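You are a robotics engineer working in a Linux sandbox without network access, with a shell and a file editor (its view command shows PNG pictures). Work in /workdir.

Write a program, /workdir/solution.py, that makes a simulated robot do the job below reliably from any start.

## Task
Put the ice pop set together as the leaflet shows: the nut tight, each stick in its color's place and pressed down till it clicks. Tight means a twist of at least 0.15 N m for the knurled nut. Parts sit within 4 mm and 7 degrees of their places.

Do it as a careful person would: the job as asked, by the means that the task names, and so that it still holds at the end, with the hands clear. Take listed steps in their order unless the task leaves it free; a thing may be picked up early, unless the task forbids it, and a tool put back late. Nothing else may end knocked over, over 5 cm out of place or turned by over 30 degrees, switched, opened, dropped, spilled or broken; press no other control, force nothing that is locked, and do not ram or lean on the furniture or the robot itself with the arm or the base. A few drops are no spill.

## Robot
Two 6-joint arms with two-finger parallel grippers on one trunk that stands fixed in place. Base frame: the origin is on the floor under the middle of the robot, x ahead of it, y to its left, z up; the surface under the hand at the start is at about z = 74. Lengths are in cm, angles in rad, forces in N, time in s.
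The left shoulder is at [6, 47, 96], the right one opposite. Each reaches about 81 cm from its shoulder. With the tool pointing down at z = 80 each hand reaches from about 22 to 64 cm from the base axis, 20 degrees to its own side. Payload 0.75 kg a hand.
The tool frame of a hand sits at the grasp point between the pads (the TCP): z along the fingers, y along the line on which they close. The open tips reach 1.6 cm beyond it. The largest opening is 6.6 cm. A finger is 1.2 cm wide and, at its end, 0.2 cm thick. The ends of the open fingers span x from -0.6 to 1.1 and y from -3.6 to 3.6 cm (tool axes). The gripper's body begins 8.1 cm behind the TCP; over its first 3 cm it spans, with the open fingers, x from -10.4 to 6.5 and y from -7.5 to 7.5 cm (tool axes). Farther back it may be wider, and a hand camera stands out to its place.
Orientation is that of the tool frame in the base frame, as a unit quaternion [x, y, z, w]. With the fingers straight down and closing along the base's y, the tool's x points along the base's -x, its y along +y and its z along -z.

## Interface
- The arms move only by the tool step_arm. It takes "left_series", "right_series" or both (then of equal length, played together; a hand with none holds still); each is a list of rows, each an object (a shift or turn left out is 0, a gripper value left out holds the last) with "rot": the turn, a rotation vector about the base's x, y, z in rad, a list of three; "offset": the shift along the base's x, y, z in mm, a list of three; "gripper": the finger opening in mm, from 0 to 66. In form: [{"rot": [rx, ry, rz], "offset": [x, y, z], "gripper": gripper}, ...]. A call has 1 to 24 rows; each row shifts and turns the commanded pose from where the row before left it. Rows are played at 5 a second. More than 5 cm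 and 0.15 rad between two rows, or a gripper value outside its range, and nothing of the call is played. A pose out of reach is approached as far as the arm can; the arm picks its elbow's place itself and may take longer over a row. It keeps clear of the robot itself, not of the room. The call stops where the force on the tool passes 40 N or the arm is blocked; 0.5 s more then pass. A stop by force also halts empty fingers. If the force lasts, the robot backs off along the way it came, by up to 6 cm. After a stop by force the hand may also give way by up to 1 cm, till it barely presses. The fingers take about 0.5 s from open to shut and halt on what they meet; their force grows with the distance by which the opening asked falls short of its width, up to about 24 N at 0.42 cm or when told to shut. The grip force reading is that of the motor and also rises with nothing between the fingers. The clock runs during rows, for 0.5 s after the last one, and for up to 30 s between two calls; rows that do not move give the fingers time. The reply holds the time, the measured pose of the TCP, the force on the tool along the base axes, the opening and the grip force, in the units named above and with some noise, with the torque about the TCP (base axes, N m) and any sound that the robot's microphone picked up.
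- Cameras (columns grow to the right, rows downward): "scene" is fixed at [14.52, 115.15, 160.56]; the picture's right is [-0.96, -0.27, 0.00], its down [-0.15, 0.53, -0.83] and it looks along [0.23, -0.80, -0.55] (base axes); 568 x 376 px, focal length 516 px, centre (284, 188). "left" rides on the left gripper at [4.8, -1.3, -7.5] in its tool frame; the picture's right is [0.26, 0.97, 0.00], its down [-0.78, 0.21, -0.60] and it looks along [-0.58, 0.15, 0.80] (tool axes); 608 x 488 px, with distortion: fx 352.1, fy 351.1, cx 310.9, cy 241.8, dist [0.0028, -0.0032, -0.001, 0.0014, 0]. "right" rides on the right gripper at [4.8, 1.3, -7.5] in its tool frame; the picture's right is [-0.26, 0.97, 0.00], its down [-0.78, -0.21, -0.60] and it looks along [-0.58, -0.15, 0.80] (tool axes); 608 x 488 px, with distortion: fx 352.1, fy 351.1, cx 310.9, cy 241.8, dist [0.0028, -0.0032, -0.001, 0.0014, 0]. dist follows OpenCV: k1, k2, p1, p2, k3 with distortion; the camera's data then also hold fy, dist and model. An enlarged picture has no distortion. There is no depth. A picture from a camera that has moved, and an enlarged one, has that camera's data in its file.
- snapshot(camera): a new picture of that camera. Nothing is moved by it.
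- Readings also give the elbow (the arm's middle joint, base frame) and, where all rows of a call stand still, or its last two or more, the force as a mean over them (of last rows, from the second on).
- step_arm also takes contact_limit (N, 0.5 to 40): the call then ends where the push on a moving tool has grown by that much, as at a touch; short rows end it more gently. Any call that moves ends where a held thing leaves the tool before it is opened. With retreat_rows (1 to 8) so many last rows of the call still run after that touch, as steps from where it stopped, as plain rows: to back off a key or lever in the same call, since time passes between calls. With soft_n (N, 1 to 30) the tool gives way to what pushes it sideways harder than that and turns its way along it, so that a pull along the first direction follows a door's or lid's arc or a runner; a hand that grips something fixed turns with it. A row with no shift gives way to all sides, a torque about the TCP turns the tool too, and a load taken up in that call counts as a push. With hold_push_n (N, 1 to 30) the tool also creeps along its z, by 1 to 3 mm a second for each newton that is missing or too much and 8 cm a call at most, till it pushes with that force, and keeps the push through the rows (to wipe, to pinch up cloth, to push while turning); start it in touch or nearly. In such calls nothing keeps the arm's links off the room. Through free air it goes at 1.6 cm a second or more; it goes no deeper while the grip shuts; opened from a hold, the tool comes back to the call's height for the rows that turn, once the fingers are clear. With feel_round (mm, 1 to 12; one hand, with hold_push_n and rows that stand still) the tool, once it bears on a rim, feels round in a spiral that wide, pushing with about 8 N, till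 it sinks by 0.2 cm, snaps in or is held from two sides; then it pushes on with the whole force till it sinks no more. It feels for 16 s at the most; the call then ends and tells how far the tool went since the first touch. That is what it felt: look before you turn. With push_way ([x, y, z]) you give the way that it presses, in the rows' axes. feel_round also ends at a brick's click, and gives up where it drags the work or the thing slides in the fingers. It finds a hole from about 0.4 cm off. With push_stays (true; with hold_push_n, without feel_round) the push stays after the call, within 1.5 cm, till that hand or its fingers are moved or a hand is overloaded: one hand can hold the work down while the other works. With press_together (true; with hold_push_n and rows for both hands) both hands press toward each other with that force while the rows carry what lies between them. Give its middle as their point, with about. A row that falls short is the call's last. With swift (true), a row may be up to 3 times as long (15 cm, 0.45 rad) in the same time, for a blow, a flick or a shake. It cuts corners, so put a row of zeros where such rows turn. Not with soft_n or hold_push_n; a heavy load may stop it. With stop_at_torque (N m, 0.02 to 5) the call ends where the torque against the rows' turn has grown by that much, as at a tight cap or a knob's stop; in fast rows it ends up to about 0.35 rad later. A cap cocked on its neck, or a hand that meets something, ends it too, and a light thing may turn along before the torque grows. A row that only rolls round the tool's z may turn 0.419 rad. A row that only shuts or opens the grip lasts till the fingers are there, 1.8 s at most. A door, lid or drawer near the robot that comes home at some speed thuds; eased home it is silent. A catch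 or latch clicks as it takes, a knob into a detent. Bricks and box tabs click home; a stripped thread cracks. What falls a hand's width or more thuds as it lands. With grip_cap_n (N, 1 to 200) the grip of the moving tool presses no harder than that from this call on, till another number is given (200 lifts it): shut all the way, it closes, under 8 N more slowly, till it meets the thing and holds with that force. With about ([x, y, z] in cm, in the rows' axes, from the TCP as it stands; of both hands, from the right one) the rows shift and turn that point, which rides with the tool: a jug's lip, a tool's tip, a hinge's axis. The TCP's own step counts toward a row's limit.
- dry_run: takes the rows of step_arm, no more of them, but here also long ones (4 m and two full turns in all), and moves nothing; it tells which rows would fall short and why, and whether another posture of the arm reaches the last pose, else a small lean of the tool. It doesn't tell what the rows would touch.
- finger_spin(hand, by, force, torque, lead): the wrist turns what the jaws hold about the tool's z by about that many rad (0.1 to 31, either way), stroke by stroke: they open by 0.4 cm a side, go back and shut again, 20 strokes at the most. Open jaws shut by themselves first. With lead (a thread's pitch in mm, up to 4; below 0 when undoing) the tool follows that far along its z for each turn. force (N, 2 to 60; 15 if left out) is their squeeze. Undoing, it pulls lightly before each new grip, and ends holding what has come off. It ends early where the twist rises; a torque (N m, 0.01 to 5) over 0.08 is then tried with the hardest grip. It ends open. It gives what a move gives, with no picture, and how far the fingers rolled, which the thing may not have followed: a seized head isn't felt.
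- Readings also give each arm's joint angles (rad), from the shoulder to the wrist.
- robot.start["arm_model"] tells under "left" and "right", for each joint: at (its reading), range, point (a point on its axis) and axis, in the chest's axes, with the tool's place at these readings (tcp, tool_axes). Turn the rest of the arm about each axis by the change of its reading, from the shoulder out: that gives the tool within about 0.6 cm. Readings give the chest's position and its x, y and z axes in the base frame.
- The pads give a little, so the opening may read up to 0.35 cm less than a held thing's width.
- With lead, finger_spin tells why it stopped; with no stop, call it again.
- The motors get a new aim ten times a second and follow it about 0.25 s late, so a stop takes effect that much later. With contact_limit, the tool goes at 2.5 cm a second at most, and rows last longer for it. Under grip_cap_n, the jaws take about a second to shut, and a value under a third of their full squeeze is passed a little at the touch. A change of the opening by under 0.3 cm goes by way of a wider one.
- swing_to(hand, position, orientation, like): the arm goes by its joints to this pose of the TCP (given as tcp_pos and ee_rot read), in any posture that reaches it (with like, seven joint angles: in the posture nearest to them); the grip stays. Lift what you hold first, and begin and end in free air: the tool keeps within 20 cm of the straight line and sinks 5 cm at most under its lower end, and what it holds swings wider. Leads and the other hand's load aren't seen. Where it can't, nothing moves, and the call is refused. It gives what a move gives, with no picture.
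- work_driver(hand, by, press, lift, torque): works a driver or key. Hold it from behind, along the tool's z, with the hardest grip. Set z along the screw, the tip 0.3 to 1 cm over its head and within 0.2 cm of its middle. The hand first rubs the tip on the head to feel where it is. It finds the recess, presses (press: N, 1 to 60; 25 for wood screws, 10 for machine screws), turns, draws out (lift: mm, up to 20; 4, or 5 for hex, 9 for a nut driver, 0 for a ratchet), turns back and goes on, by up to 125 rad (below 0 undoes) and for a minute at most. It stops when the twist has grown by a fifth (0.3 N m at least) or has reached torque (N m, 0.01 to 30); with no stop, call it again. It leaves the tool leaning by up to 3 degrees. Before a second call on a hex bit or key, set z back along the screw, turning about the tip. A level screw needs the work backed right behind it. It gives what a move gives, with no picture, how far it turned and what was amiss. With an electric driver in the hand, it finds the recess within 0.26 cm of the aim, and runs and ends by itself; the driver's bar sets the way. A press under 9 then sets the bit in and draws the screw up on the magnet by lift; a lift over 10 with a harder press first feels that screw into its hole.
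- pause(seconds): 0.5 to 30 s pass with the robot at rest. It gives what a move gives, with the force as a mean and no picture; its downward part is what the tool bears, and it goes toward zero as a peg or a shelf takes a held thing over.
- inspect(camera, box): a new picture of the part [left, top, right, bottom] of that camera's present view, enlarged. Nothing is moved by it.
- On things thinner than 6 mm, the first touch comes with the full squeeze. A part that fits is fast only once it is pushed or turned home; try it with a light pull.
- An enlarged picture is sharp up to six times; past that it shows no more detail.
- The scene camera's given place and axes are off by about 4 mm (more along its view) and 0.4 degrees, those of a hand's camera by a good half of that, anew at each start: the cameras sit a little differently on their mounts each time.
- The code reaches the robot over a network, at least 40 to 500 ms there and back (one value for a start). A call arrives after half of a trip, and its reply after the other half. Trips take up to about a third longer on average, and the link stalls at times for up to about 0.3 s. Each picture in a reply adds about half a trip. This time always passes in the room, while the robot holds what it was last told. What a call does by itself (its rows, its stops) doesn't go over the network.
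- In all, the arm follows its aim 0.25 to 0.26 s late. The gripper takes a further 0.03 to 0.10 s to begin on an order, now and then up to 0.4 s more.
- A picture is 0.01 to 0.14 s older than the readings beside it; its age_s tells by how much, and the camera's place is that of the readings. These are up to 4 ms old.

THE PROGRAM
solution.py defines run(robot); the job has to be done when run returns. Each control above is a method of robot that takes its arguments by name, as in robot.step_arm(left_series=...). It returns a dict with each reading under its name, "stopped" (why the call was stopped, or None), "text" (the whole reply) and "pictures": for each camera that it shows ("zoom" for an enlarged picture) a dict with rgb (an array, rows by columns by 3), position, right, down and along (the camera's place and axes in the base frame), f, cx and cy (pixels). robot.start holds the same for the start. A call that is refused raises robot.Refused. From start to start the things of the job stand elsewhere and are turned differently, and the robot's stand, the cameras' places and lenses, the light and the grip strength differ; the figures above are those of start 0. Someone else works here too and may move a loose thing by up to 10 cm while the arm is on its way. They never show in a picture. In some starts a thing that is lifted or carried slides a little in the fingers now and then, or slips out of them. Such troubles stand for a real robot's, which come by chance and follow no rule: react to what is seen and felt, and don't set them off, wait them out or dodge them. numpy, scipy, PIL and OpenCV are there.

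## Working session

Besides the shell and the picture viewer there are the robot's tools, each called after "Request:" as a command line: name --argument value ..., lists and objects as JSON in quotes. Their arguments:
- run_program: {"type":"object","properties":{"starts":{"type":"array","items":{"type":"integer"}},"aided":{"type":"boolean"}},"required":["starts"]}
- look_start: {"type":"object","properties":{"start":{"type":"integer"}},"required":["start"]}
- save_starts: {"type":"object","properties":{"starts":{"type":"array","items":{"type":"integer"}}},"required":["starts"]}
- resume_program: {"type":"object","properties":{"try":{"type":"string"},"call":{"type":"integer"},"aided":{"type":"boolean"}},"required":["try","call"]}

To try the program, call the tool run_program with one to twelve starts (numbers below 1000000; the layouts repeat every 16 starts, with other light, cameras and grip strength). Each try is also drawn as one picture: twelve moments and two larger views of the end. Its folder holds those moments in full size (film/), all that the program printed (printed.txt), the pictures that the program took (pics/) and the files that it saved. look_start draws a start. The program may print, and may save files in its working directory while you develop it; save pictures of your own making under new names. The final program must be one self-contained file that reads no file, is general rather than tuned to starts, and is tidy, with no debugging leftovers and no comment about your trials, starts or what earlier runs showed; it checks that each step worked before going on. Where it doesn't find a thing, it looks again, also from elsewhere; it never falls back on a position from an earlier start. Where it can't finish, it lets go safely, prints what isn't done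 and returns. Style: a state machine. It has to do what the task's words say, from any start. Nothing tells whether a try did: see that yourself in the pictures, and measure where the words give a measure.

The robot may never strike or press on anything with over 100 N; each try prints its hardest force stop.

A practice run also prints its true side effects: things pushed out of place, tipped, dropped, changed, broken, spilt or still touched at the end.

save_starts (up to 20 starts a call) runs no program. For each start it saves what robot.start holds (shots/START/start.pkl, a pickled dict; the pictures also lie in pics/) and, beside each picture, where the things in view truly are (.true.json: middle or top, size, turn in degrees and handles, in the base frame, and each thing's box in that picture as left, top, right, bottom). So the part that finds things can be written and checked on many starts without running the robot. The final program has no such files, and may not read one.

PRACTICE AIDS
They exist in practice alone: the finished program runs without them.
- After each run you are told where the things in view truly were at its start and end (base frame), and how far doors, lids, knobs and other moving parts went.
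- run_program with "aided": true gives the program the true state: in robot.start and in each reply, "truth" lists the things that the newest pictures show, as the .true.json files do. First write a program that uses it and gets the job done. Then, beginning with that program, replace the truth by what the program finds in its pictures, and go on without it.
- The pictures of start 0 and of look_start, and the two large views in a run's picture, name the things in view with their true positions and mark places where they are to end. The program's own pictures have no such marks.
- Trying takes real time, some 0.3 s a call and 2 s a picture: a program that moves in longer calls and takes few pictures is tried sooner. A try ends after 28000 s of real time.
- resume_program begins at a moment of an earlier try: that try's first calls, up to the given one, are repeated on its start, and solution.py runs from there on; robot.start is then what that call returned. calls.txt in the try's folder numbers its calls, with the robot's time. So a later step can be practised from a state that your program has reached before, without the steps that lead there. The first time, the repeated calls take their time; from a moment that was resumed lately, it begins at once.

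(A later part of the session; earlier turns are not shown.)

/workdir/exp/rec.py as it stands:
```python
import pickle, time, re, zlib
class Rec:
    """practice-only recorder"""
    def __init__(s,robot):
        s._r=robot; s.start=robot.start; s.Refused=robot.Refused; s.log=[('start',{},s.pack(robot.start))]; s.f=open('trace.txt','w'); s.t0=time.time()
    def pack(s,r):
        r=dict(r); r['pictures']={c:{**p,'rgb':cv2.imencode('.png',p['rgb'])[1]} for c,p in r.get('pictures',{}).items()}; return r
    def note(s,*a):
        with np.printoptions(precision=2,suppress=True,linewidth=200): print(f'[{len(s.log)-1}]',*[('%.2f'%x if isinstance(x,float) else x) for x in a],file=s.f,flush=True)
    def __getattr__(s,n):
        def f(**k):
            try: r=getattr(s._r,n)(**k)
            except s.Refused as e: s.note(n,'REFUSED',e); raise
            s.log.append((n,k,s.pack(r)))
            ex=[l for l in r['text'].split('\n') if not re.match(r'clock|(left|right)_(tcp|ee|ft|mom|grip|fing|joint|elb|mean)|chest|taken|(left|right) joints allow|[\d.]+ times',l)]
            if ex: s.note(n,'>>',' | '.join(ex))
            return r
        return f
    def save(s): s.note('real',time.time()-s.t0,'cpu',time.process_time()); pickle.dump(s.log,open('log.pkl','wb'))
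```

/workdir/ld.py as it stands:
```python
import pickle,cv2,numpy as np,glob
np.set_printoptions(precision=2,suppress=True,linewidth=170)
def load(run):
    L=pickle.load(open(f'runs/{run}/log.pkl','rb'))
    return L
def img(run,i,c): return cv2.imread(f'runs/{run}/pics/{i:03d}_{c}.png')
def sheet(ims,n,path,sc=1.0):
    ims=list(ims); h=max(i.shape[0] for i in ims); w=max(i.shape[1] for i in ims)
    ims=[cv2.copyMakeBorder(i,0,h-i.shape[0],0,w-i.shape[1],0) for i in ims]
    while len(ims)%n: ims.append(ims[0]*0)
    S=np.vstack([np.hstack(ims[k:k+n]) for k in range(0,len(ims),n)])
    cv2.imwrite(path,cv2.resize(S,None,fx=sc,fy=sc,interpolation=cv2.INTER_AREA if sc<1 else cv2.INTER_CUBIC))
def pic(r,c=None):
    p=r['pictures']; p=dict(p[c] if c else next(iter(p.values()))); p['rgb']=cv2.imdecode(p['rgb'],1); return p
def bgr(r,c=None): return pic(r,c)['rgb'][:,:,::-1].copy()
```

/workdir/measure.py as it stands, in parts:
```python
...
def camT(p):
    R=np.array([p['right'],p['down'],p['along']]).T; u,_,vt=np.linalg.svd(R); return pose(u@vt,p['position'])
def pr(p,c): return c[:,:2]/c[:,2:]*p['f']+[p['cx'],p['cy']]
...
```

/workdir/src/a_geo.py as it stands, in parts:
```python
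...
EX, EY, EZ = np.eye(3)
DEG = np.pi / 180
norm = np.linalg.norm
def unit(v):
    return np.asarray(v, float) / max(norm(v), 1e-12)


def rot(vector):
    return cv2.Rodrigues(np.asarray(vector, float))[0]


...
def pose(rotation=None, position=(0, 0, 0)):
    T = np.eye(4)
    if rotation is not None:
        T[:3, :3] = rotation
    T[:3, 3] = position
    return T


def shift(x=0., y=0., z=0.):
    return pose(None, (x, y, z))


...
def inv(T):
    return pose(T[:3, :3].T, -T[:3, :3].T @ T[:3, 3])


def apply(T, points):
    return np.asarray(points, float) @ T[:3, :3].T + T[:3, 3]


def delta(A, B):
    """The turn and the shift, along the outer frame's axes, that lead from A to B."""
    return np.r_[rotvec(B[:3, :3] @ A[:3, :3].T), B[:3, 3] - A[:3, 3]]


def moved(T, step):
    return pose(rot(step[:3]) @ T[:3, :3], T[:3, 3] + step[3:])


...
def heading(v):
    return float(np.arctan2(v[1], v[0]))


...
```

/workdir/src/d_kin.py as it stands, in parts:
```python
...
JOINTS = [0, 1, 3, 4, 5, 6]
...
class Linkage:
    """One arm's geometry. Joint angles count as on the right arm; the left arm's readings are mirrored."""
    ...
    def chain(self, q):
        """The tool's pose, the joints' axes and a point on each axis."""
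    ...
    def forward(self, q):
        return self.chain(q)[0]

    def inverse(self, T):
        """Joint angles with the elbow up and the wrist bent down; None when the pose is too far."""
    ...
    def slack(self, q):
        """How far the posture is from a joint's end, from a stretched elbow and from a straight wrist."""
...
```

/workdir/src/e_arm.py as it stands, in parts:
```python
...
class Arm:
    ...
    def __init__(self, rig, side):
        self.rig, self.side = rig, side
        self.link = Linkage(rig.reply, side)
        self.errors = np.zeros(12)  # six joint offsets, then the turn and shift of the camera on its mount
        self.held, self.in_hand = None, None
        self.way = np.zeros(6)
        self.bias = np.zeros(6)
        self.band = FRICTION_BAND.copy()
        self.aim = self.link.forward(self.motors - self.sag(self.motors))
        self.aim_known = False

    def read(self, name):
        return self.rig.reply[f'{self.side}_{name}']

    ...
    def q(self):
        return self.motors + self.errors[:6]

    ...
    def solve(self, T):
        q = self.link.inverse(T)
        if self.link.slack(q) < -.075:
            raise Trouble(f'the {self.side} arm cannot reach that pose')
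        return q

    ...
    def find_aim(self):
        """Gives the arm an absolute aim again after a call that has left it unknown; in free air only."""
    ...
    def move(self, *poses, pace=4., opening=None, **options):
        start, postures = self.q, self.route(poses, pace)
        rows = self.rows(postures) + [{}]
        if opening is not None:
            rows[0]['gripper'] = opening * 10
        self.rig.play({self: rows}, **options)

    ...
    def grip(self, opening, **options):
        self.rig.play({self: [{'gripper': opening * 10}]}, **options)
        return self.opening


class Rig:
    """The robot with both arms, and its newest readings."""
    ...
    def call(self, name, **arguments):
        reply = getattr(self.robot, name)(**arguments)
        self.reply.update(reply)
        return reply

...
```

```bash
cd /workdir; cat > m8.py <<'E'
from ld import *
exec(open('src/a_geo.py').read()+open('src/d_kin.py').read())
np.set_printoptions(linewidth=220,precision=1)
def tau(K,r,h):
    q=np.array(r[h+'_joint angles'])[JOINTS]*K.signs; T,ax,pt=K.chain(q)
    return ax@r[h+'_moment']+np.cross(ax,T[:3,3]-pt)@r[h+'_ft_force']/100,q
for run in('006_start14',):
  L=load(run); h='left'; K=Linkage(L[0][2],h)
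  S=np.array([np.r_[tau(K,r,h)[0],(q[h]-tau(K,r,h)[1])*1000] for t,q,r in L if t=='small'])
  print(S[:,1]);print(S[:,7])
  print([round(np.polyfit(S[:,6+j],S[:,j],1)[0]*1000) for j in range(6)])
L=load('008_start14'); K=Linkage(L[0][2],'left'); print(K.shoulder,K.crook,K.upper,K.fore,K.hand)
for i,(n,k,r) in enumerate(L):
    if n in('step_arm','swing_to','start'): t,q=tau(K,r,'left'); print(i,t,(q*1000).round(),r['left_tcp_pos'])
E
python3 m8.py; python3 - <<'E'
from ld import *
fs=sorted(glob.glob('runs/004_start14/pics/*left.png'))[-7:]
ims=[]
for f in (fs[0],fs[3],fs[5]):
    im=(np.clip(cv2.imread(f)/110.,0,1)**.7*255).astype(np.uint8)
    for x in range(0,608,50):
        for y in range(100,488,50): cv2.circle(im,(x,y),1 if (x%100 or y%100) else 2,(0,0,255),-1)
    ims.append(im)
sheet(ims,3,'v/a.png')
E
```

```text
[-0.3  0.1 -0.1 -0.4 -0.3 -0.7 -0.2 -0.  -0.5 -0.5 -0.1 -0.2 -0.1 -0.1  0.   0.2  0.3  0.8  0.8  0.3  0.8  0.4  1.1  0.5  0.8  0.3 -0.2 -0.  -0.3 -0.1 -0.1 -0.2 -0.6  0.1]
[-11.  -8.  -5.  -2.   1.   4.   7.  10.  13.  14.  10.   7.   4.   1.  -2.  -5.  -8. -11. -14. -17. -19. -22. -25. -28. -23. -20. -17. -14. -11.  -6.  -3.  -0.   3.   6.]
[-4, -27, -62, -12, -80, -2]
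[ 6. 47. 96.] 0.1961806111473713 30.58823630090496 29.993494294596623 19.971492182608692
0 [-0.   0.1  1.5 -0.1  0.9  0. ] [-731. 1054.  909.    7.  480.   -3.] [57.88, 0.6, 78.87]
1 [0.5 0.8 0.9 0.1 0.4 0.1] [-731. 1054.  909.   10.  480.   -7.] [57.88, 0.6, 78.86]
2 [-0.3  1.3  1.1 -0.   0.4  0. ] [-731. 1054.  909.    9.  482.   -5.] [57.87, 0.6, 78.86]
4 [-0.3  1.9  0.2 -0.  -0.4  0. ] [-731. 1052.  906.   12.  503.   -9.] [57.7, 0.76, 78.87]
6 [ 0.3  2.6  0.1  0.1 -0.7  0. ] [-731. 1047.  908.    9.  518.   -7.] [57.52, 0.88, 78.93]
8 [-0.1  3.2 -0.3 -0.1 -1.1 -0. ] [-731. 1042.  913.   12.  538.   -7.] [57.29, 1.1, 78.86]
10 [-0.4  3.8  1.4 -0.1 -0.  -0. ] [-731. 1035.  911.   10.  553.   -5.] [57.23, 1.12, 79.29]
12 [0.4 1.  1.  0.1 0.6 0.1] [-731. 1049.  911.    9.  475.   -5.] [57.93, 0.45, 79.21]
13 [ 0.  -0.9 -2.8  0.  -1.3  0. ] [-733.  787. 1464.   37.  185.  -33.] [51.98, 5.84, 78.87]
15 [-0.9  2.  -0.6 -0.  -0.6  0. ] [-733.  777. 1478.   24.  195.  -19.] [51.63, 6.12, 78.87]
17 [-0.3  2.8  1.  -0.   0.3  0. ] [-730.  763. 1470.   10.  237.   -5.] [51.67, 6.28, 79.59]
19 [0.  3.  1.4 0.  0.4 0. ] [-730.  742. 1466.    7.  264.   -7.] [51.69, 6.27, 80.58]
21 [-0.3  3.5  2.  -0.   0.6  0. ] [-728.  723. 1464.   -3.  281.    7.] [51.69, 6.21, 81.62]
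23 [-0.2 -0.4  0.8  0.   0.5  0. ] [-728.  777. 1473.    5.  202.   -3.] [51.78, 6.17, 79.0]
```

View /workdir/v/a.png

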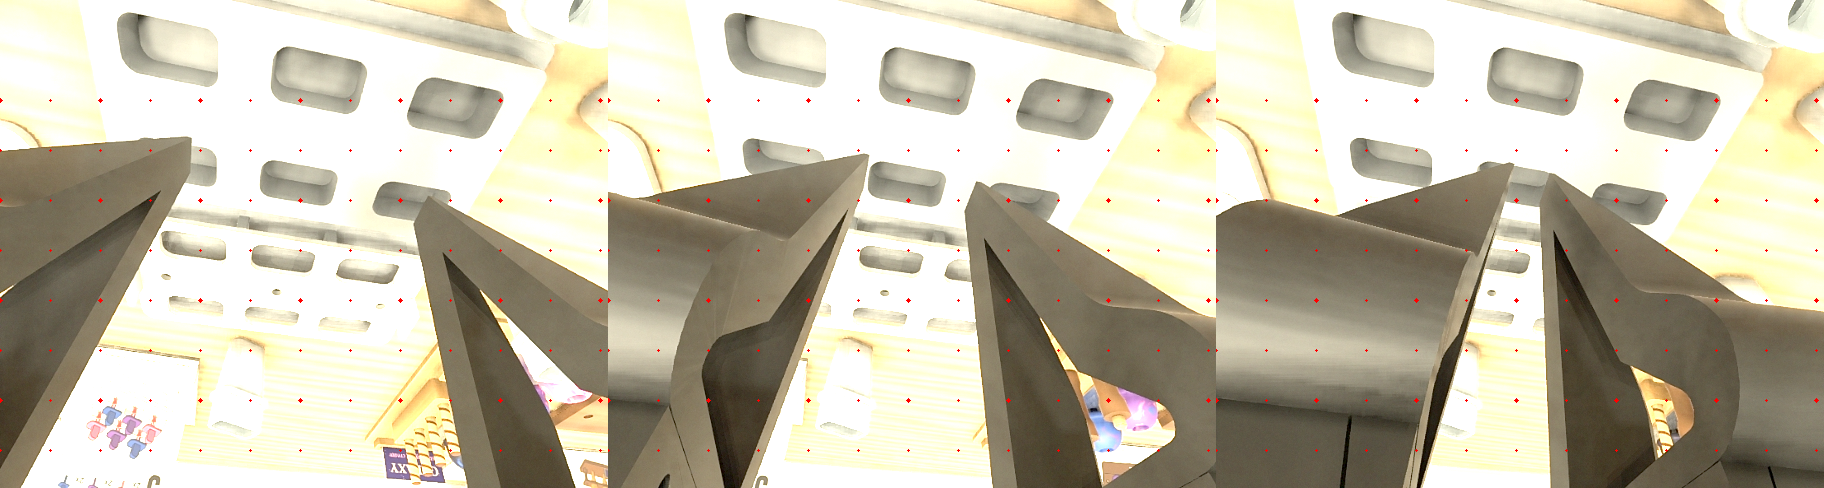

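```bash
cd /workdir; cat > m9.py <<'E'
from measure import *
exec(open('src/d_kin.py').read())
L=load('004_start14'); E=[e for n,k,e in L if n=='snapshot' and k['camera']=='left']
for h in('left','right'):
    K=Linkage(L[0][2],h)
    X=np.mean([inv(K.forward(np.array(e[h+'_joint angles'])[JOINTS]*K.signs))@camT(e['pictures'][h]) for n,k,e in L if n=='snapshot' and k['camera']==h],0); print(h,X.round(4).tolist())
    if h=='left': M=X
p=E[-1]['pictures']['left']; W=[E[i]['left_gripper_width'] for i in(-7,-4,-2)]; print([e['left_gripper_width'] for e in E[-7:]])
def tri(obs):
    def res(v):
        return np.concatenate([pr(p,apply(inv(M),[[v[0],s*(v[1]+W[k]/2)+dy,v[2]]]))[0]-[u-608*k,w] for s,k,u,w in obs])
    r=least_squares(res,[0,0,0.]); return r.x,np.abs(r.fun).max().round(1)
for dy in(-.05,0,.05):
  print(dy,'near',tri([(-1,0,191,138),(-1,1,868,154),(-1,2,1513,163),(1,0,428,196),(1,1,976,181),(1,2,1549,173)]),'far',tri([(-1,0,191,173),(-1,1,864,190),(1,0,414,225),(1,1,965,211),(1,2,1540,203)]))
dy=0
print('apex',tri([(-1,0,161,190),(-1,1,849,207),(1,0,443,252),(1,1,985,238),(1,2,1554,230)]))
print('elbow',tri([(-1,1,783,240),(-1,2,1478,253),(1,1,1105,303),(1,2,1648,291)]))
print('inner',tri([(-1,1,773,322),(1,2,1618,362)]))
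def onplane(s,k,u,w,y=0):
    d=M[:3,:3]@[(u-608*k-p['cx'])/p['f'],(w-p['cy'])/p['f'],1]; t=(s*(y+W[k]/2)-M[1,3])/d[1]; return M[:3,3]+t*d
def line(obs):
    N=[];b=[]
    for s,k,*uv in obs:
        d=[M[:3,:3]@[(u-608*k-p['cx'])/p['f'],(w-p['cy'])/p['f'],1] for u,w in(uv[:2],uv[2:])]; n=unit(np.cross(*d))*[1,s,1]; c=M[:3,3]*[1,s,1]-[0,W[k]/2,0]; N.append(n); b.append(n@c)
    N=np.array(N); b=np.array(b)
    return [np.r_[np.linalg.lstsq(N[:,:2],b-N[:,2]*z,rcond=None)[0],z] for z in(1.6,-2,-5,-8)]
print('far inner edge',line([(-1,0,191,173,12,487),(-1,1,864,190,744,487),(-1,2,1507,198,1420,487),(1,0,414,225,476,487),(1,1,965,211,993,487),(1,2,1540,203,1548,487)]))
print('near outer edge',line([(-1,0,185,137,0,151),(-1,1,864,154,665,198),(-1,2,1509,163,1338,216),(1,0,435,198,607,299),(1,1,981,182,1180,308),(1,2,1553,174,1750,300)]))
print('near inner edge',line([(-1,0,191,138,0,217),(-1,1,868,154,783,240),(-1,2,1513,163,1478,253),(1,0,428,196,585,320),(1,1,976,181,1105,303),(1,2,1549,173,1648,291)]))
E
python3 m9.py | sed 's/array//g;s/np.float64//g'
cat > exp/e5.py <<'E'
def run(robot):
    R=Rec(robot); g=Rig(R); L=g.left
    def rep(t,T): d=delta(T,L.tool); s=[x for x in g.reply['truth'] if x['name']=='ice pop stand']; R.note(t,d[:3]/DEG,d[3:],L.read('ft_force'),(L.link.inverse(L.aim)-L.motors)*1000,[(x['centre'],x['yaw'],x['tilt']) for x in s])
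    try:
        L.find_aim(); T=L.tool
        for h in(1,2,3,4,6,8,10,12):
            V=shift(z=h)@T; L.move(V,pace=1); g.call('snapshot',camera='left'); rep(f'{h}',V)
            L.bias[1]+=(L.solve(V)-L.q)[1]
        V=pose(rot(EZ*.5)@V[:3,:3],[47,70,91]); L.move(V,pace=2); g.call('snapshot',camera='left'); rep('over',V); L.bias[1]+=(L.solve(V)-L.q)[1]
        for z in(85,81,79,78.7):
            V[2,3]=z; L.move(V,pace=1); g.call('snapshot',camera='left'); rep(z,V); L.bias[1]+=(L.solve(V)-L.q)[1]
        L.bias[1]=0; L.move(V); L.grip(5); L.move(shift(z=10)@L.tool); g.call('snapshot',camera='left'); rep('end',V)
    finally: R.save()
E
cat src/a_geo.py src/d_kin.py src/e_arm.py exp/rec.py exp/e5.py > solution.py
```

```text
left [[0.2563, -0.7755, -0.577, 4.7869], [0.9666, 0.2049, 0.154, -1.2736], [-0.0012, -0.5972, 0.8021, -7.4462], [0.0, 0.0, 0.0, 1.0]]
right [[-0.2569, -0.7748, -0.5777, 4.7609], [0.9664, -0.2069, -0.1523, 1.248], [-0.0015, -0.5975, 0.8019, -7.4939], [0.0, 0.0, 0.0, 1.0]]
[6.61, 4.99, 4.01, 2.98, 2.02, 1.0, 0.0]
-0.05 near (([0.79, 0.05, 1.57]), (2.3)) far (([-0.13, -0.01,  1.34]), (1.5))
0 near (([0.7 , 0.1 , 1.77]), (4.1)) far (([-0.25,  0.03,  1.56]), (2.0))
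0.05 near (([0.61, 0.14, 1.98]), (5.9)) far (([-0.37,  0.08,  1.78]), (3.8))
apex (([ 0.11,  0.26, -0.17]), (3.1))
elbow (([ 1.96,  0.68, -4.02]), (3.1))
inner (([ 0.69,  0.73, -4.28]), (0.5))
far inner edge [([-0.19,  0.01,  1.6 ]), ([-1.43,  0.4 , -2.  ]), ([-2.45,  0.73, -5.  ]), ([-3.48,  1.06, -8.  ])]
near outer edge [([0.75, 0.22, 1.6 ]), ([ 1.43,  1.88, -2.  ]), ([ 2.  ,  3.25, -5.  ]), ([ 2.56,  4.63, -8.  ])]
near inner edge [([0.72, 0.13, 1.6 ]), ([ 1.46,  0.5 , -2.  ]), ([ 2.09,  0.81, -5.  ]), ([ 2.71,  1.12, -8.  ])]
```

Request:
resume_program --try "007_start14" --call 38 --aided true

```text
start 14: the program crashed; ended at 81 s after 8 calls; force stops 0; side effects: pop base is still touched; picture: runs/009_start14/film.png
truly, at the start (base frame, cm): ice pop stand middle [57.6, 0.5, 78.3], turned -90.0 degrees; slotted frame middle [61.4, 29.0, 77.2], turned -90.0 degrees; ice pop mold middle [37.9, 36.6, 78.4], turned -1.0 degrees; ice pop mold middle [42.7, 46.0, 78.4], turned 145.0 degrees; ice pop mold middle [36.8, 25.9, 78.4], turned 87.0 degrees; ice pop mold middle [58.4, 49.6, 78.4], turned -87.0 degrees; ice pop mold middle [40.7, 11.8, 78.4], turned 61.0 degrees; ice pop mold middle [73.5, 27.2, 78.4], turned -120.0 degrees; knurled nut middle [74.3, -26.5, 74.8], turned 157.0 degrees; blue pop stick middle [39.7, -20.2, 76.8], turned 81.0 degrees; purple pop stick middle [66.3, -13.3, 76.8], turned -95.0 degrees; pink pop stick middle [48.5, 1.2, 75.6], turned 121.0 degrees; pink pop stick middle [50.0, -31.3, 76.3], turned 5.0 degrees; purple pop stick middle [43.3, -28.6, 75.8], turned -101.0 degrees; blue pop stick middle [42.0, -6.2, 76.8], turned 88.0 degrees; mold drying board middle [54.6, 29.0, 75.5], turned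 -90.0 degrees
truly, at the end (base frame, cm): ice pop stand middle [56.9, 1.0, 78.4], turned -89.0 degrees; slotted frame middle [61.4, 29.0, 77.2], turned -90.0 degrees; ice pop mold middle [37.9, 36.6, 78.4], turned -1.0 degrees; ice pop mold middle [42.7, 46.0, 78.4], turned 145.0 degrees; ice pop mold middle [36.8, 25.9, 78.4], turned 87.0 degrees; ice pop mold middle [58.4, 49.6, 78.4], turned -87.0 degrees; ice pop mold middle [40.7, 11.8, 78.4], turned 61.0 degrees; ice pop mold middle [73.5, 27.2, 78.4], turned -120.0 degrees; knurled nut middle [74.3, -26.5, 74.8], turned 157.0 degrees; blue pop stick middle [39.7, -20.2, 76.8], turned 81.0 degrees; purple pop stick middle [66.3, -13.3, 76.8], turned -95.0 degrees; pink pop stick middle [48.5, 1.4, 75.6], turned 122.0 degrees; pink pop stick middle [50.0, -31.3, 76.3], turned 5.0 degrees; purple pop stick middle [43.3, -28.6, 75.8], turned -101.0 degrees; blue pop stick middle [42.0, -6.2, 76.8], turned 88.0 degrees; ice pop leaflet middle [85.7, 0.4, 87.3], turned -93.0 degrees
Traceback (most recent call last):
  File "solution.py", line 332, in run
    V=shift(z=h)@T; L.move(V,pace=1); g.call('snapshot',camera='left'); rep(f'{h}',V)
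                    ~~~~~~^^^^^^^^^^
  File "solution.py", line 258, in move
    self.rig.play({self: rows}, **options)
    ~~~~~~~~~~~~~^^^^^^^^^^^^^^^^^^^^^^^^^
  File "solution.py", line 304, in play
    raise Trouble(reply['stopped'])
<run_path>.Trouble: stopped in row 3 (left hand): the arm was blocked; the commanded pose is now the measured one
```

```bash
cd /workdir; cat runs/009*/trace.txt
```

```text
[3] 1 [ 0.66  0.8  -0.24] [-0.22  0.11 -1.03] [0.4, -0.6, -3.4] [  0.   -64.03   5.57   6.73  -7.63  -8.65] [([57.3, 0.5, 78.4], -90.0, 0)]
[5] 2 [1.37 1.46 0.16] [-0.36  0.39 -1.93] [6.9, -5.9, -6.7] [  0.   -91.55   3.06  -2.07 -11.28   2.69] [([57.1, 0.8, 78.4], -89.0, 0)]
[7] 3 [ 1.86  2.03 -0.08] [-0.51  0.53 -3.03] [10.0, -9.2, -9.7] [  -1.   -135.13    1.9    -0.37   -7.09   -0.97] [([57.0, 1.0, 78.4], -89.0, 0)]
[8] step_arm >> stops so far: 1 | stopped in row 3 (left hand): the arm was blocked; the commanded pose is now the measured one
[8] real 9.24 cpu 0.54
```

```bash
cd /workdir
cat > src/f_view.py <<'E'
# ---------------------------------------------------------------- cameras

TABLE = 74.
FINGER = [[[(.5, 0., 1.6), (.5, .22, 1.6), (-.5, .22, 1.6), (-.5, 0., 1.6)],
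           [(2.4, 1.08, -8.), (2.4, 4.6, -8.), (-3.7, 4.6, -8.), (-3.7, 1.08, -8.)]],
          [[(1.6, .65, -3.9), (2.55, .75, -4.7), (3., .9, -5.9), (2.9, 1., -7.2), (1.6, 1., -7.2)],
           [(1.6, 3.4, -3.9), (2.55, 3.7, -4.7), (3., 4.2, -5.9), (2.9, 4.6, -7.2), (1.6, 4.6, -7.2)]]]
HUES = {'pink': (.93, .42), 'purple': (.8, 1.05), 'blue': (-.65, .75)}  # log(R/G), log(B/G) against gray


def finger_solids(opening):
    return [(np.array(solid) + [0, opening / 2, 0]) * [1, side, 1] for solid in FINGER for side in (1, -1)]


def downward(position, yaw=0., lean=0., toward=None):
    """A tool pose with the fingers down and the camera looking along yaw; it may lean toward a heading."""
    tip = rot(rot(EZ * (yaw if toward is None else toward)) @ -EY * lean)
    return pose(tip @ rot(EZ * yaw) @ np.diag([-1., 1, -1]), position)


class View:
    """A picture without distortion; its pose follows the newest calibration of its camera."""

    def __init__(self, picture, camera, arm=None):
        self.camera, self.arm = camera, arm
        self.f, self.centre = picture['f'], np.array([picture['cx'], picture['cy']])
        rgb = np.ascontiguousarray(picture['rgb'], np.uint8)
        if 'dist' in picture:
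            lens, ideal = ([[self.f, 0, self.centre[0]], [0, fy, self.centre[1]], [0, 0, 1]]
                           for fy in (picture.get('fy', self.f), self.f))
            rgb = cv2.undistort(rgb, np.array(lens), np.array(picture['dist'], float), None, np.array(ideal))
        self.rgb, self.size = rgb, np.array(rgb.shape[1::-1])
        self.smooth = cv2.GaussianBlur(rgb.astype(np.float32), (0, 0), .8)
        u, _, vt = np.linalg.svd(np.array([picture['right'], picture['down'], picture['along']]).T)
        self.given = pose(u @ vt, picture['position'])
        self.clear = np.zeros(rgb.shape[:2], np.uint8)
        self.clear[3:-3, 3:-3] = 1
        self.cache = {}
        if arm is not None:
            self.motors, self.opening = arm.motors, arm.opening
            self.mount = inv(arm.link.forward(self.motors)) @ self.given
            self.mask_fingers()

    def pose_for(self, errors):
        if self.arm is None:
            return moved(self.given, errors[6:])
        return self.arm.link.forward(self.motors + errors[:6]) @ moved(self.mount, errors[6:])

    @property
    def pose(self):
        return self.pose_for(self.camera.errors)

    @property
    def tool(self):
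        return self.arm.link.forward(self.motors + self.camera.errors[:6])

    def mask_fingers(self):
        covered = np.zeros_like(self.clear)
        for solid in finger_solids(self.opening):
            corners = apply(inv(moved(self.mount, self.camera.errors[6:])), solid.reshape(-1, 3))
            cv2.fillConvexPoly(covered, cv2.convexHull(self.pixels(corners).astype(np.int32)), 1)
        self.clear[3:-3, 3:-3] = 1 - cv2.dilate(covered, np.ones((11, 11)))[3:-3, 3:-3]

    def pixels(self, local):
        return local[..., :2] / np.maximum(local[..., 2:], .2) * self.f + self.centre

    def project(self, points):
        return self.pixels(apply(inv(self.pose), points))

    def rays(self, pixels):
        """Unit rays in the camera's own axes."""
        rays = np.c_[(np.reshape(pixels, (-1, 2)) - self.centre) / self.f, np.ones(np.size(pixels) // 2)]
        return rays / norm(rays, axis=1, keepdims=True)

    def on_level(self, pixels, z):
        C = self.pose
        rays = self.rays(pixels) @ C[:3, :3].T
        return C[:3, 3] + rays * (z - C[2, 3]) / np.minimum(rays[:, 2:], -1e-3)

    @staticmethod
    def sample(image, pixels, how=cv2.INTER_LINEAR):
        grid = np.clip(pixels, -1e4, 1e4).astype(np.float32)
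        values = cv2.remap(image, grid.reshape(len(grid), -1, 2), None, how)
        return values.reshape(pixels.shape[:-1] + image.shape[2:])

    def sees(self, pixels):
        return self.sample(self.clear, pixels, cv2.INTER_NEAREST) > 0 if len(pixels) else np.zeros(0, bool)

    def chroma(self):
        log = np.log(self.smooth + 4)
        return log[..., [0, 2]] - log[..., [1]] - self.camera.gray.astype(np.float32)


class Camera:
    """What is learned about a camera: six joint offsets, its turn and shift on the mount, and its gray."""

    def __init__(self):
        self.errors, self.gray = np.zeros(12), np.zeros(2)


def survey_poses(arm):
    """Tool poses from which a hand sees its half of the table, from many sides."""
    s = 1 if arm.side == 'left' else -1
    spots = [(32, 8, .3), (44, 8, -1.3), (54, 12, -2.5), (60, 30, -2.2), (62, 48, -2.6), (48, 46, -1.2),
             (30, 50, -.3), (28, 28, .2), (46, 22, .7)]
    spots += [(48, 52, 1.9), (34, 68, .7), (52, 78, 2.5)] if s > 0 else [(56, 26, 1.6), (38, 36, 1.4), (40, 50, -.6)]
    return [downward((x, s * y, TABLE + 28), s * yaw, -.22) for x, y, yaw in spots]


E
python3 - <<'E'
import re
s=open('src/e_arm.py').read()
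s=s.replace("        self.errors = np.zeros(12)  # six joint offsets, then the turn and shift of the camera on its mount\n","        self.camera = Camera()\n")
s=s.replace("self.errors[:6]","self.camera.errors[:6]")
open('src/e_arm.py','w').write(s)
E
cat > t1.py <<'E'
from ld import *
exec(''.join(open(f).read() for f in sorted(glob.glob('src/*.py'))))
class R: start=pickle.load(open('shots/0/start.pkl','rb'))
g=Rig(R); X,Y=np.meshgrid(np.arange(80,20,-4),np.arange(92,-64,-4),indexing='ij'); Pt=np.dstack([X,Y,X*0+76.]); cov=0
for a in g.arms:
    v=View(R.start['pictures'][a.side],a.camera,a)
    for T in survey_poses(a):
        q=a.link.inverse(T); print(a.side,T[:3,3],q,'%.2f'%a.link.slack(q)) if a.link.slack(q)<.05 else 0
        if q is not None: v.motors=q; cov=cov+v.sees(v.project(Pt))
print('\n'.join(''.join('%2d'%c for c in r) for r in cov))
E
python3 t1.py
```

```text
left [ 44.   8. 102.] None -1.00
left [ 54.  12. 102.] None -1.00
left [ 60.  30. 102.] None -1.00
left [ 52.  78. 102.] [ 0.67  0.78  0.5  -0.22  1.79 -1.89] -0.03
right [ 44.  -8. 102.] None -1.00
right [ 54. -12. 102.] None -1.00
right [ 60. -30. 102.] None -1.00
 1 1 1 0 0 0 1 1 2 3 3 2 2 4 4 5 5 5 5 3 2 2 2 0 2 2 3 4 6 6 6 6 5 5 3 3 4 3 3
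 1 1 1 1 0 0 1 2 3 3 4 3 4 5 5 6 5 5 5 4 4 2 2 2 3 4 5 5 6 7 7 8 6 6 5 4 5 3 3
 1 1 1 1 0 0 2 2 4 4 4 5 5 5 6 6 6 5 5 4 2 2 2 3 3 3 3 5 6 7 8 8 7 6 6 6 5 4 4
 1 1 1 1 1 2 3 5 5 6 6 5 5 6 6 6 5 4 4 3 2 3 3 2 3 3 3 3 5 6 8 7 7 7 6 6 8 7 5
 2 2 2 1 2 1 3 5 5 6 7 5 5 6 6 5 5 5 4 2 3 3 3 2 3 3 4 3 6 6 7 6 7 8 7 8 8 7 5
 2 2 2 3 3 1 1 4 6 6 6 6 6 6 6 6 5 5 3 2 3 4 4 2 4 4 3 3 5 7 8 9 9 9 8 8 7 7 6
 2 2 2 2 2 3 2 5 5 7 6 6 6 6 6 6 6 5 3 3 3 4 4 2 4 4 3 3 4 7 8 9 9 9 8 7 7 7 7
 2 2 3 3 3 3 3 3 7 8 6 6 6 6 6 6 6 5 5 4 4 4 3 2 3 4 4 5 5 6 7 9 9 8 7 7 7 8 7
 3 3 4 4 3 3 3 3 5 6 6 7 6 5 6 6 5 5 4 5 6 4 3 2 3 4 6 6 5 6 7 9 9 7 7 8 6 6 5
 3 3 3 4 4 3 3 3 4 4 6 5 5 5 5 5 5 5 3 3 3 3 2 2 2 3 3 4 4 5 6 7 7 7 7 7 6 4 4
 3 3 3 4 4 4 4 3 4 4 3 5 5 5 3 3 4 4 3 3 3 5 4 2 4 5 4 4 4 5 6 4 3 6 7 7 4 4 4
 3 3 3 4 4 3 3 4 4 4 3 3 5 6 5 3 3 3 3 3 4 4 4 4 4 4 5 4 4 4 5 5 6 7 7 5 4 4 4
 2 2 3 4 4 3 3 3 4 3 2 3 5 5 5 5 3 4 3 3 3 4 4 2 3 4 4 4 4 4 7 6 6 6 6 4 4 3 3
 2 2 2 3 4 3 4 4 3 4 4 5 6 7 7 7 6 4 3 3 3 3 1 2 1 3 3 4 4 5 7 9 8 8 6 5 4 5 4
 2 3 3 3 4 3 3 4 2 2 3 4 5 6 6 5 5 3 3 3 2 1 1 0 1 1 2 3 4 4 7 7 6 6 5 3 4 3 3
```

```bash
cd /workdir; ls; wc -l src/*; cat src/a_geo.py src/b_shape.py src/c_parts.py
```

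```text
exp
ld.py
lst.py
m2.py
m3.py
m4.py
m5.py
m6.py
m7.py
m8.py
m9.py
measure.py
pics
runs
shots
solution.py
src
start0
t1.py
truecam.py
v
   79 src/a_geo.py
  120 src/b_shape.py
   30 src/c_parts.py
   61 src/d_kin.py
  166 src/e_arm.py
  109 src/f_view.py
  565 total
"""Puts the ice pop set together: stand, frame, nut, molds, sticks.

Lengths are in cm, angles in rad and poses are 4x4 matrices in the base frame.
"""
import itertools

import cv2
import numpy as np
from scipy import ndimage
from scipy.optimize import least_squares

# ---------------------------------------------------------------- geometry

EX, EY, EZ = np.eye(3)
DEG = np.pi / 180
norm = np.linalg.norm


def unit(v):
    return np.asarray(v, float) / max(norm(v), 1e-12)


def rot(vector):
    return cv2.Rodrigues(np.asarray(vector, float))[0]


def rotvec(matrix):
    return cv2.Rodrigues(np.ascontiguousarray(matrix[:3, :3]))[0].ravel()


def pose(rotation=None, position=(0, 0, 0)):
    T = np.eye(4)
    if rotation is not None:
        T[:3, :3] = rotation
    T[:3, 3] = position
    return T


def shift(x=0., y=0., z=0.):
    return pose(None, (x, y, z))


def turn(vector):
    return pose(rot(vector))


def inv(T):
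    return pose(T[:3, :3].T, -T[:3, :3].T @ T[:3, 3])


def apply(T, points):
    return np.asarray(points, float) @ T[:3, :3].T + T[:3, 3]


def delta(A, B):
    """The turn and the shift, along the outer frame's axes, that lead from A to B."""
    return np.r_[rotvec(B[:3, :3] @ A[:3, :3].T), B[:3, 3] - A[:3, 3]]


def moved(T, step):
    return pose(rot(step[:3]) @ T[:3, :3], T[:3, 3] + step[3:])


def angle_between(a, b):
    return float(np.arccos(np.clip(unit(a) @ unit(b), -1, 1)))


def heading(v):
    return float(np.arctan2(v[1], v[0]))


def level(x, y, z, yaw):
    return pose(rot(EZ * yaw), (x, y, z))


def wrap(angle, period=2 * np.pi):
    return (angle + period / 2) % period - period / 2


# ---------------------------------------------------------------- shapes of the parts

def ring(a, b, r, z, x=0., y=0., n=4):
    """A level rounded rectangle with half sizes a, b and corner radius r."""
    r = min(r, a - .01, b - .01)
    points = []
    for k, (sx, sy) in enumerate(((1, 1), (-1, 1), (-1, -1), (1, -1))):
        for t in np.linspace(k, k + 1, n + 1) * np.pi / 2:
            points.append((x + sx * (a - r) + r * np.cos(t), y + sy * (b - r) + r * np.sin(t), z))
    return np.array(points)


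def disc(r, z, x=0., y=0., n=20):
    t = np.arange(n) * 2 * np.pi / n
    return np.c_[x + r * np.cos(t), y + r * np.sin(t), np.full(n, z)]


def slab(a, b, r, z0, z1, x=0., y=0.):
    return [ring(a, b, r, z0, x, y), ring(a, b, r, z1, x, y)]


def tongue(a, b, r, root, end):
    """A plate of half width a and half thickness b that runs along z and has a rounded end."""
    s = np.sign(end - root)
    t = np.linspace(0, np.pi / 2, 5)
    side = np.c_[np.r_[a, a - r + r * np.cos(t)], np.r_[root, end - s * r * (1 - np.sin(t))]]
    outline = np.vstack([side, side[::-1] * [-1, 1]])
    return [np.c_[outline[:, 0], np.full(len(outline), y), outline[:, 1]] for y in (-b, b)]


class Shape:
    """Convex solids, each lofted through rings, with openings in their top faces.

    It keeps points along all edges, and tells which of them a camera sees.
    """

    def __init__(self, solids, openings=(), spacing=.3):
        self.corners, self.planes, self.openings, samples = [], [], list(openings), []
        for index, rings in enumerate(solids):
            self._add_solid(np.array(rings), index, samples, spacing)
        for index, outline, _ in self.openings:
            for p, q in zip(outline, np.roll(outline, -1, 0)):
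                self._add_edge(samples, p, q, EZ, unit(np.cross(EZ, q - p)), index, spacing, True)
        (self.point, self.tangent, self.face_a, self.face_b, self.solid, self.length,
         self.is_opening) = map(np.array, zip(*samples))
        self.sharp = np.einsum('ij,ij->i', self.face_a, self.face_b) < .5
        self.on_top = np.maximum(self.face_a[:, 2], self.face_b[:, 2]) > .99
        self.cloud = self.point[np.unique(np.round(self.point / .8), axis=0, return_index=True)[1]]

    def _add_solid(self, rings, index, samples, spacing):
        middle = rings.mean((0, 1))

        def outward(p, u, v):
            normal = unit(np.cross(u, v))
            return normal if normal @ (p - middle) > 0 else -normal

        count = rings.shape[1]
        after = np.roll(rings, -1, 1)
        ends = [outward(r[0], r[count // 3] - r[0], r[2 * count // 3] - r[0]) for r in rings[[0, -1]]]
        sides = [[outward(p, q - p, up - p) for p, q, up in zip(rings[k], after[k], rings[k + 1])]
                 for k in range(len(rings) - 1)]
        faces = [[ends[0]] * count] + sides + [[ends[1]] * count]
        planes = [np.r_[n, n @ r[0]] for n, r in zip(ends, rings[[0, -1]])]
        for k, j in itertools.product(range(len(rings)), range(count)):
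            self._add_edge(samples, rings[k, j], after[k, j], faces[k][j], faces[k + 1][j], index, spacing)
            if k < len(sides):
                self._add_edge(samples, rings[k, j], rings[k + 1, j], sides[k][j - 1], sides[k][j], index, spacing)
                planes.append(np.r_[sides[k][j], sides[k][j] @ rings[k, j]])
        self.corners.append(rings.reshape(-1, 3))
        self.planes.append(np.array(planes))

    @staticmethod
    def _add_edge(samples, p, q, face_a, face_b, index, spacing, opening=False):
        length = norm(q - p)
        count = max(1, round(length / spacing))
        if length > .03:
            for t in (np.arange(count) + .5) / count:
                samples.append((p + t * (q - p), unit(q - p), face_a, face_b, index, length / count, opening))

    def hides(self, eye, points, own=None):
        """Which points lie behind this shape for the eye; all in the shape's frame."""
        hidden = np.zeros(len(points), bool)
        rays = points - eye
        for index, planes in enumerate(self.planes):
            rate = rays @ planes[:, :3].T
            rate[np.abs(rate) < 1e-9] = 1e-9
            t = (planes[:, 3] - planes[:, :3] @ eye) / rate
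            enter = np.where(rate < 0, t, 0).max(1)
            hit = enter < np.where(rate > 0, t, 1).min(1).clip(None, 1) - 1e-4
            if own is not None:
                hit &= own != index
            for solid, outline, through in self.openings:
                if solid == index and through and hit.any():
                    heights = self.corners[index][:, 2]
                    hit &= ~(self._passes(eye, rays, outline, heights.min())
                             & self._passes(eye, rays, outline, heights.max()))
            hidden |= hit
        return hidden

    @staticmethod
    def _passes(eye, rays, outline, z):
        at = eye[:2] + rays[:, :2] * np.minimum((z - eye[2]) / (rays[:, 2:] + 1e-9), 1)
        low, high = outline[:, :2].min(0), outline[:, :2].max(0)
        return (np.abs((2 * at - low - high) / (high - low - .1)) ** 4).sum(1) < 1

    def seen_edges(self, eye, creases):
        """Indices of the edge points that an eye in the shape's frame sees, and which are on its outline."""
        look = eye - self.point
        a = np.einsum('ij,ij->i', look, self.face_a) > 0
        b = np.einsum('ij,ij->i', look, self.face_b) > 0
        chosen = np.where(self.is_opening, a & creases, (a != b) | (a & self.sharp & creases))
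        index = np.flatnonzero(chosen)
        out = self.face_a[index] + self.face_b[index]
        points = self.point[index] + .02 * out
        if not creases:
            points = eye + (points - eye) * 3
        index = index[~self.hides(eye, points, self.solid[index])]
        return index, (a != b)[index]


POST_X, POST_TOP, PIN_TOP, STUD_TOP = 8.8, 7., 8., 8.7
FRAME_THICK, FLANGE_Z, MOLD_TOP, NUT_TOP = .5, 6.1, 8.8, 1.7
HANDLE_END, BLADE_END = 4.2, -5.4
SLOTS = [(x, y) for y in (3.6, -3.6) for x in (-6.6, 0., 6.6)]

STAND = Shape([slab(11.5, 6.2, 1.6, 0, .8)]
              + [[disc(1.05, .8, x), disc(.8, 1.4, x)] for x in (-POST_X, 0, POST_X)]
              + [[disc(.8, 1.2, x), disc(.8, POST_TOP, x)] for x in (-POST_X, 0, POST_X)]
              + [[disc(r, z, x, n=12) for r, z in ((.35, POST_TOP), (.35, 7.75), (.16, PIN_TOP))]
                 for x in (-POST_X, POST_X)]
              + [[disc(r, z, n=12) for r, z in ((.3, POST_TOP), (.3, 8.55), (.18, STUD_TOP))]], spacing=.4)
FRAME = Shape([slab(11.2, 5.8, 1.2, 0, FRAME_THICK)]
              + [slab(.22, 1.7, .1, FRAME_THICK, 2.5, x) for x in (-10.97, 10.97)],
              [(0, ring(2.4, 1.4, .8, FRAME_THICK, x, y), True) for x, y in SLOTS]
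              + [(0, disc(.42, FRAME_THICK, x, n=12), True) for x in (-POST_X, 0, POST_X)], spacing=.4)
MOLD = Shape([[ring(1.75, .7, .55, 0), ring(1.96, .9, .72, .3), ring(2.27, 1.27, .8, FLANGE_Z)],
              slab(2.65, 1.65, 1.05, FLANGE_Z, 6.4), slab(2.26, 1.26, .8, 6.4, MOLD_TOP)],
             [(2, ring(2., 1., .58, MOLD_TOP), False)])
STICK = Shape([slab(2.6, 1.6, 1., 0, .35), tongue(.97, .58, .83, .35, HANDLE_END),
               slab(1.9, .9, .55, -.5, 0), tongue(.53, .15, .48, -.5, BLADE_END)], spacing=.25)
NUT = Shape([[disc(1.17, 0), disc(1.17, NUT_TOP)]], spacing=.2)
MOLD_BOARD = Shape([slab(12.2, 13.5, 1., 0, .5), slab(11.1, 5.9, 1., .5, 3., 0, -7.1)],
                   [(1, ring(2.3, 1.25, .75, 3., x, y), False) for x in (-7.2, 0, 7.2) for y in (-4.05, -10.05)],
                   spacing=.6)
STICK_BOARD = Shape([slab(11., 9., 1., 0, .5), slab(10.5, 5., .8, 5.5, 6.5, 0, 3.4)]
                    + [slab(.3, 4.8, .2, .5, 5.5, x, 3.4) for x in (-9.6, 9.6)],
                    [(1, ring(.65, .25, .05, 6.5, x, y, 1), False) for x in (-7.2, 0, 7.2) for y in (.4, 6.4)],
                    spacing=.6)
```

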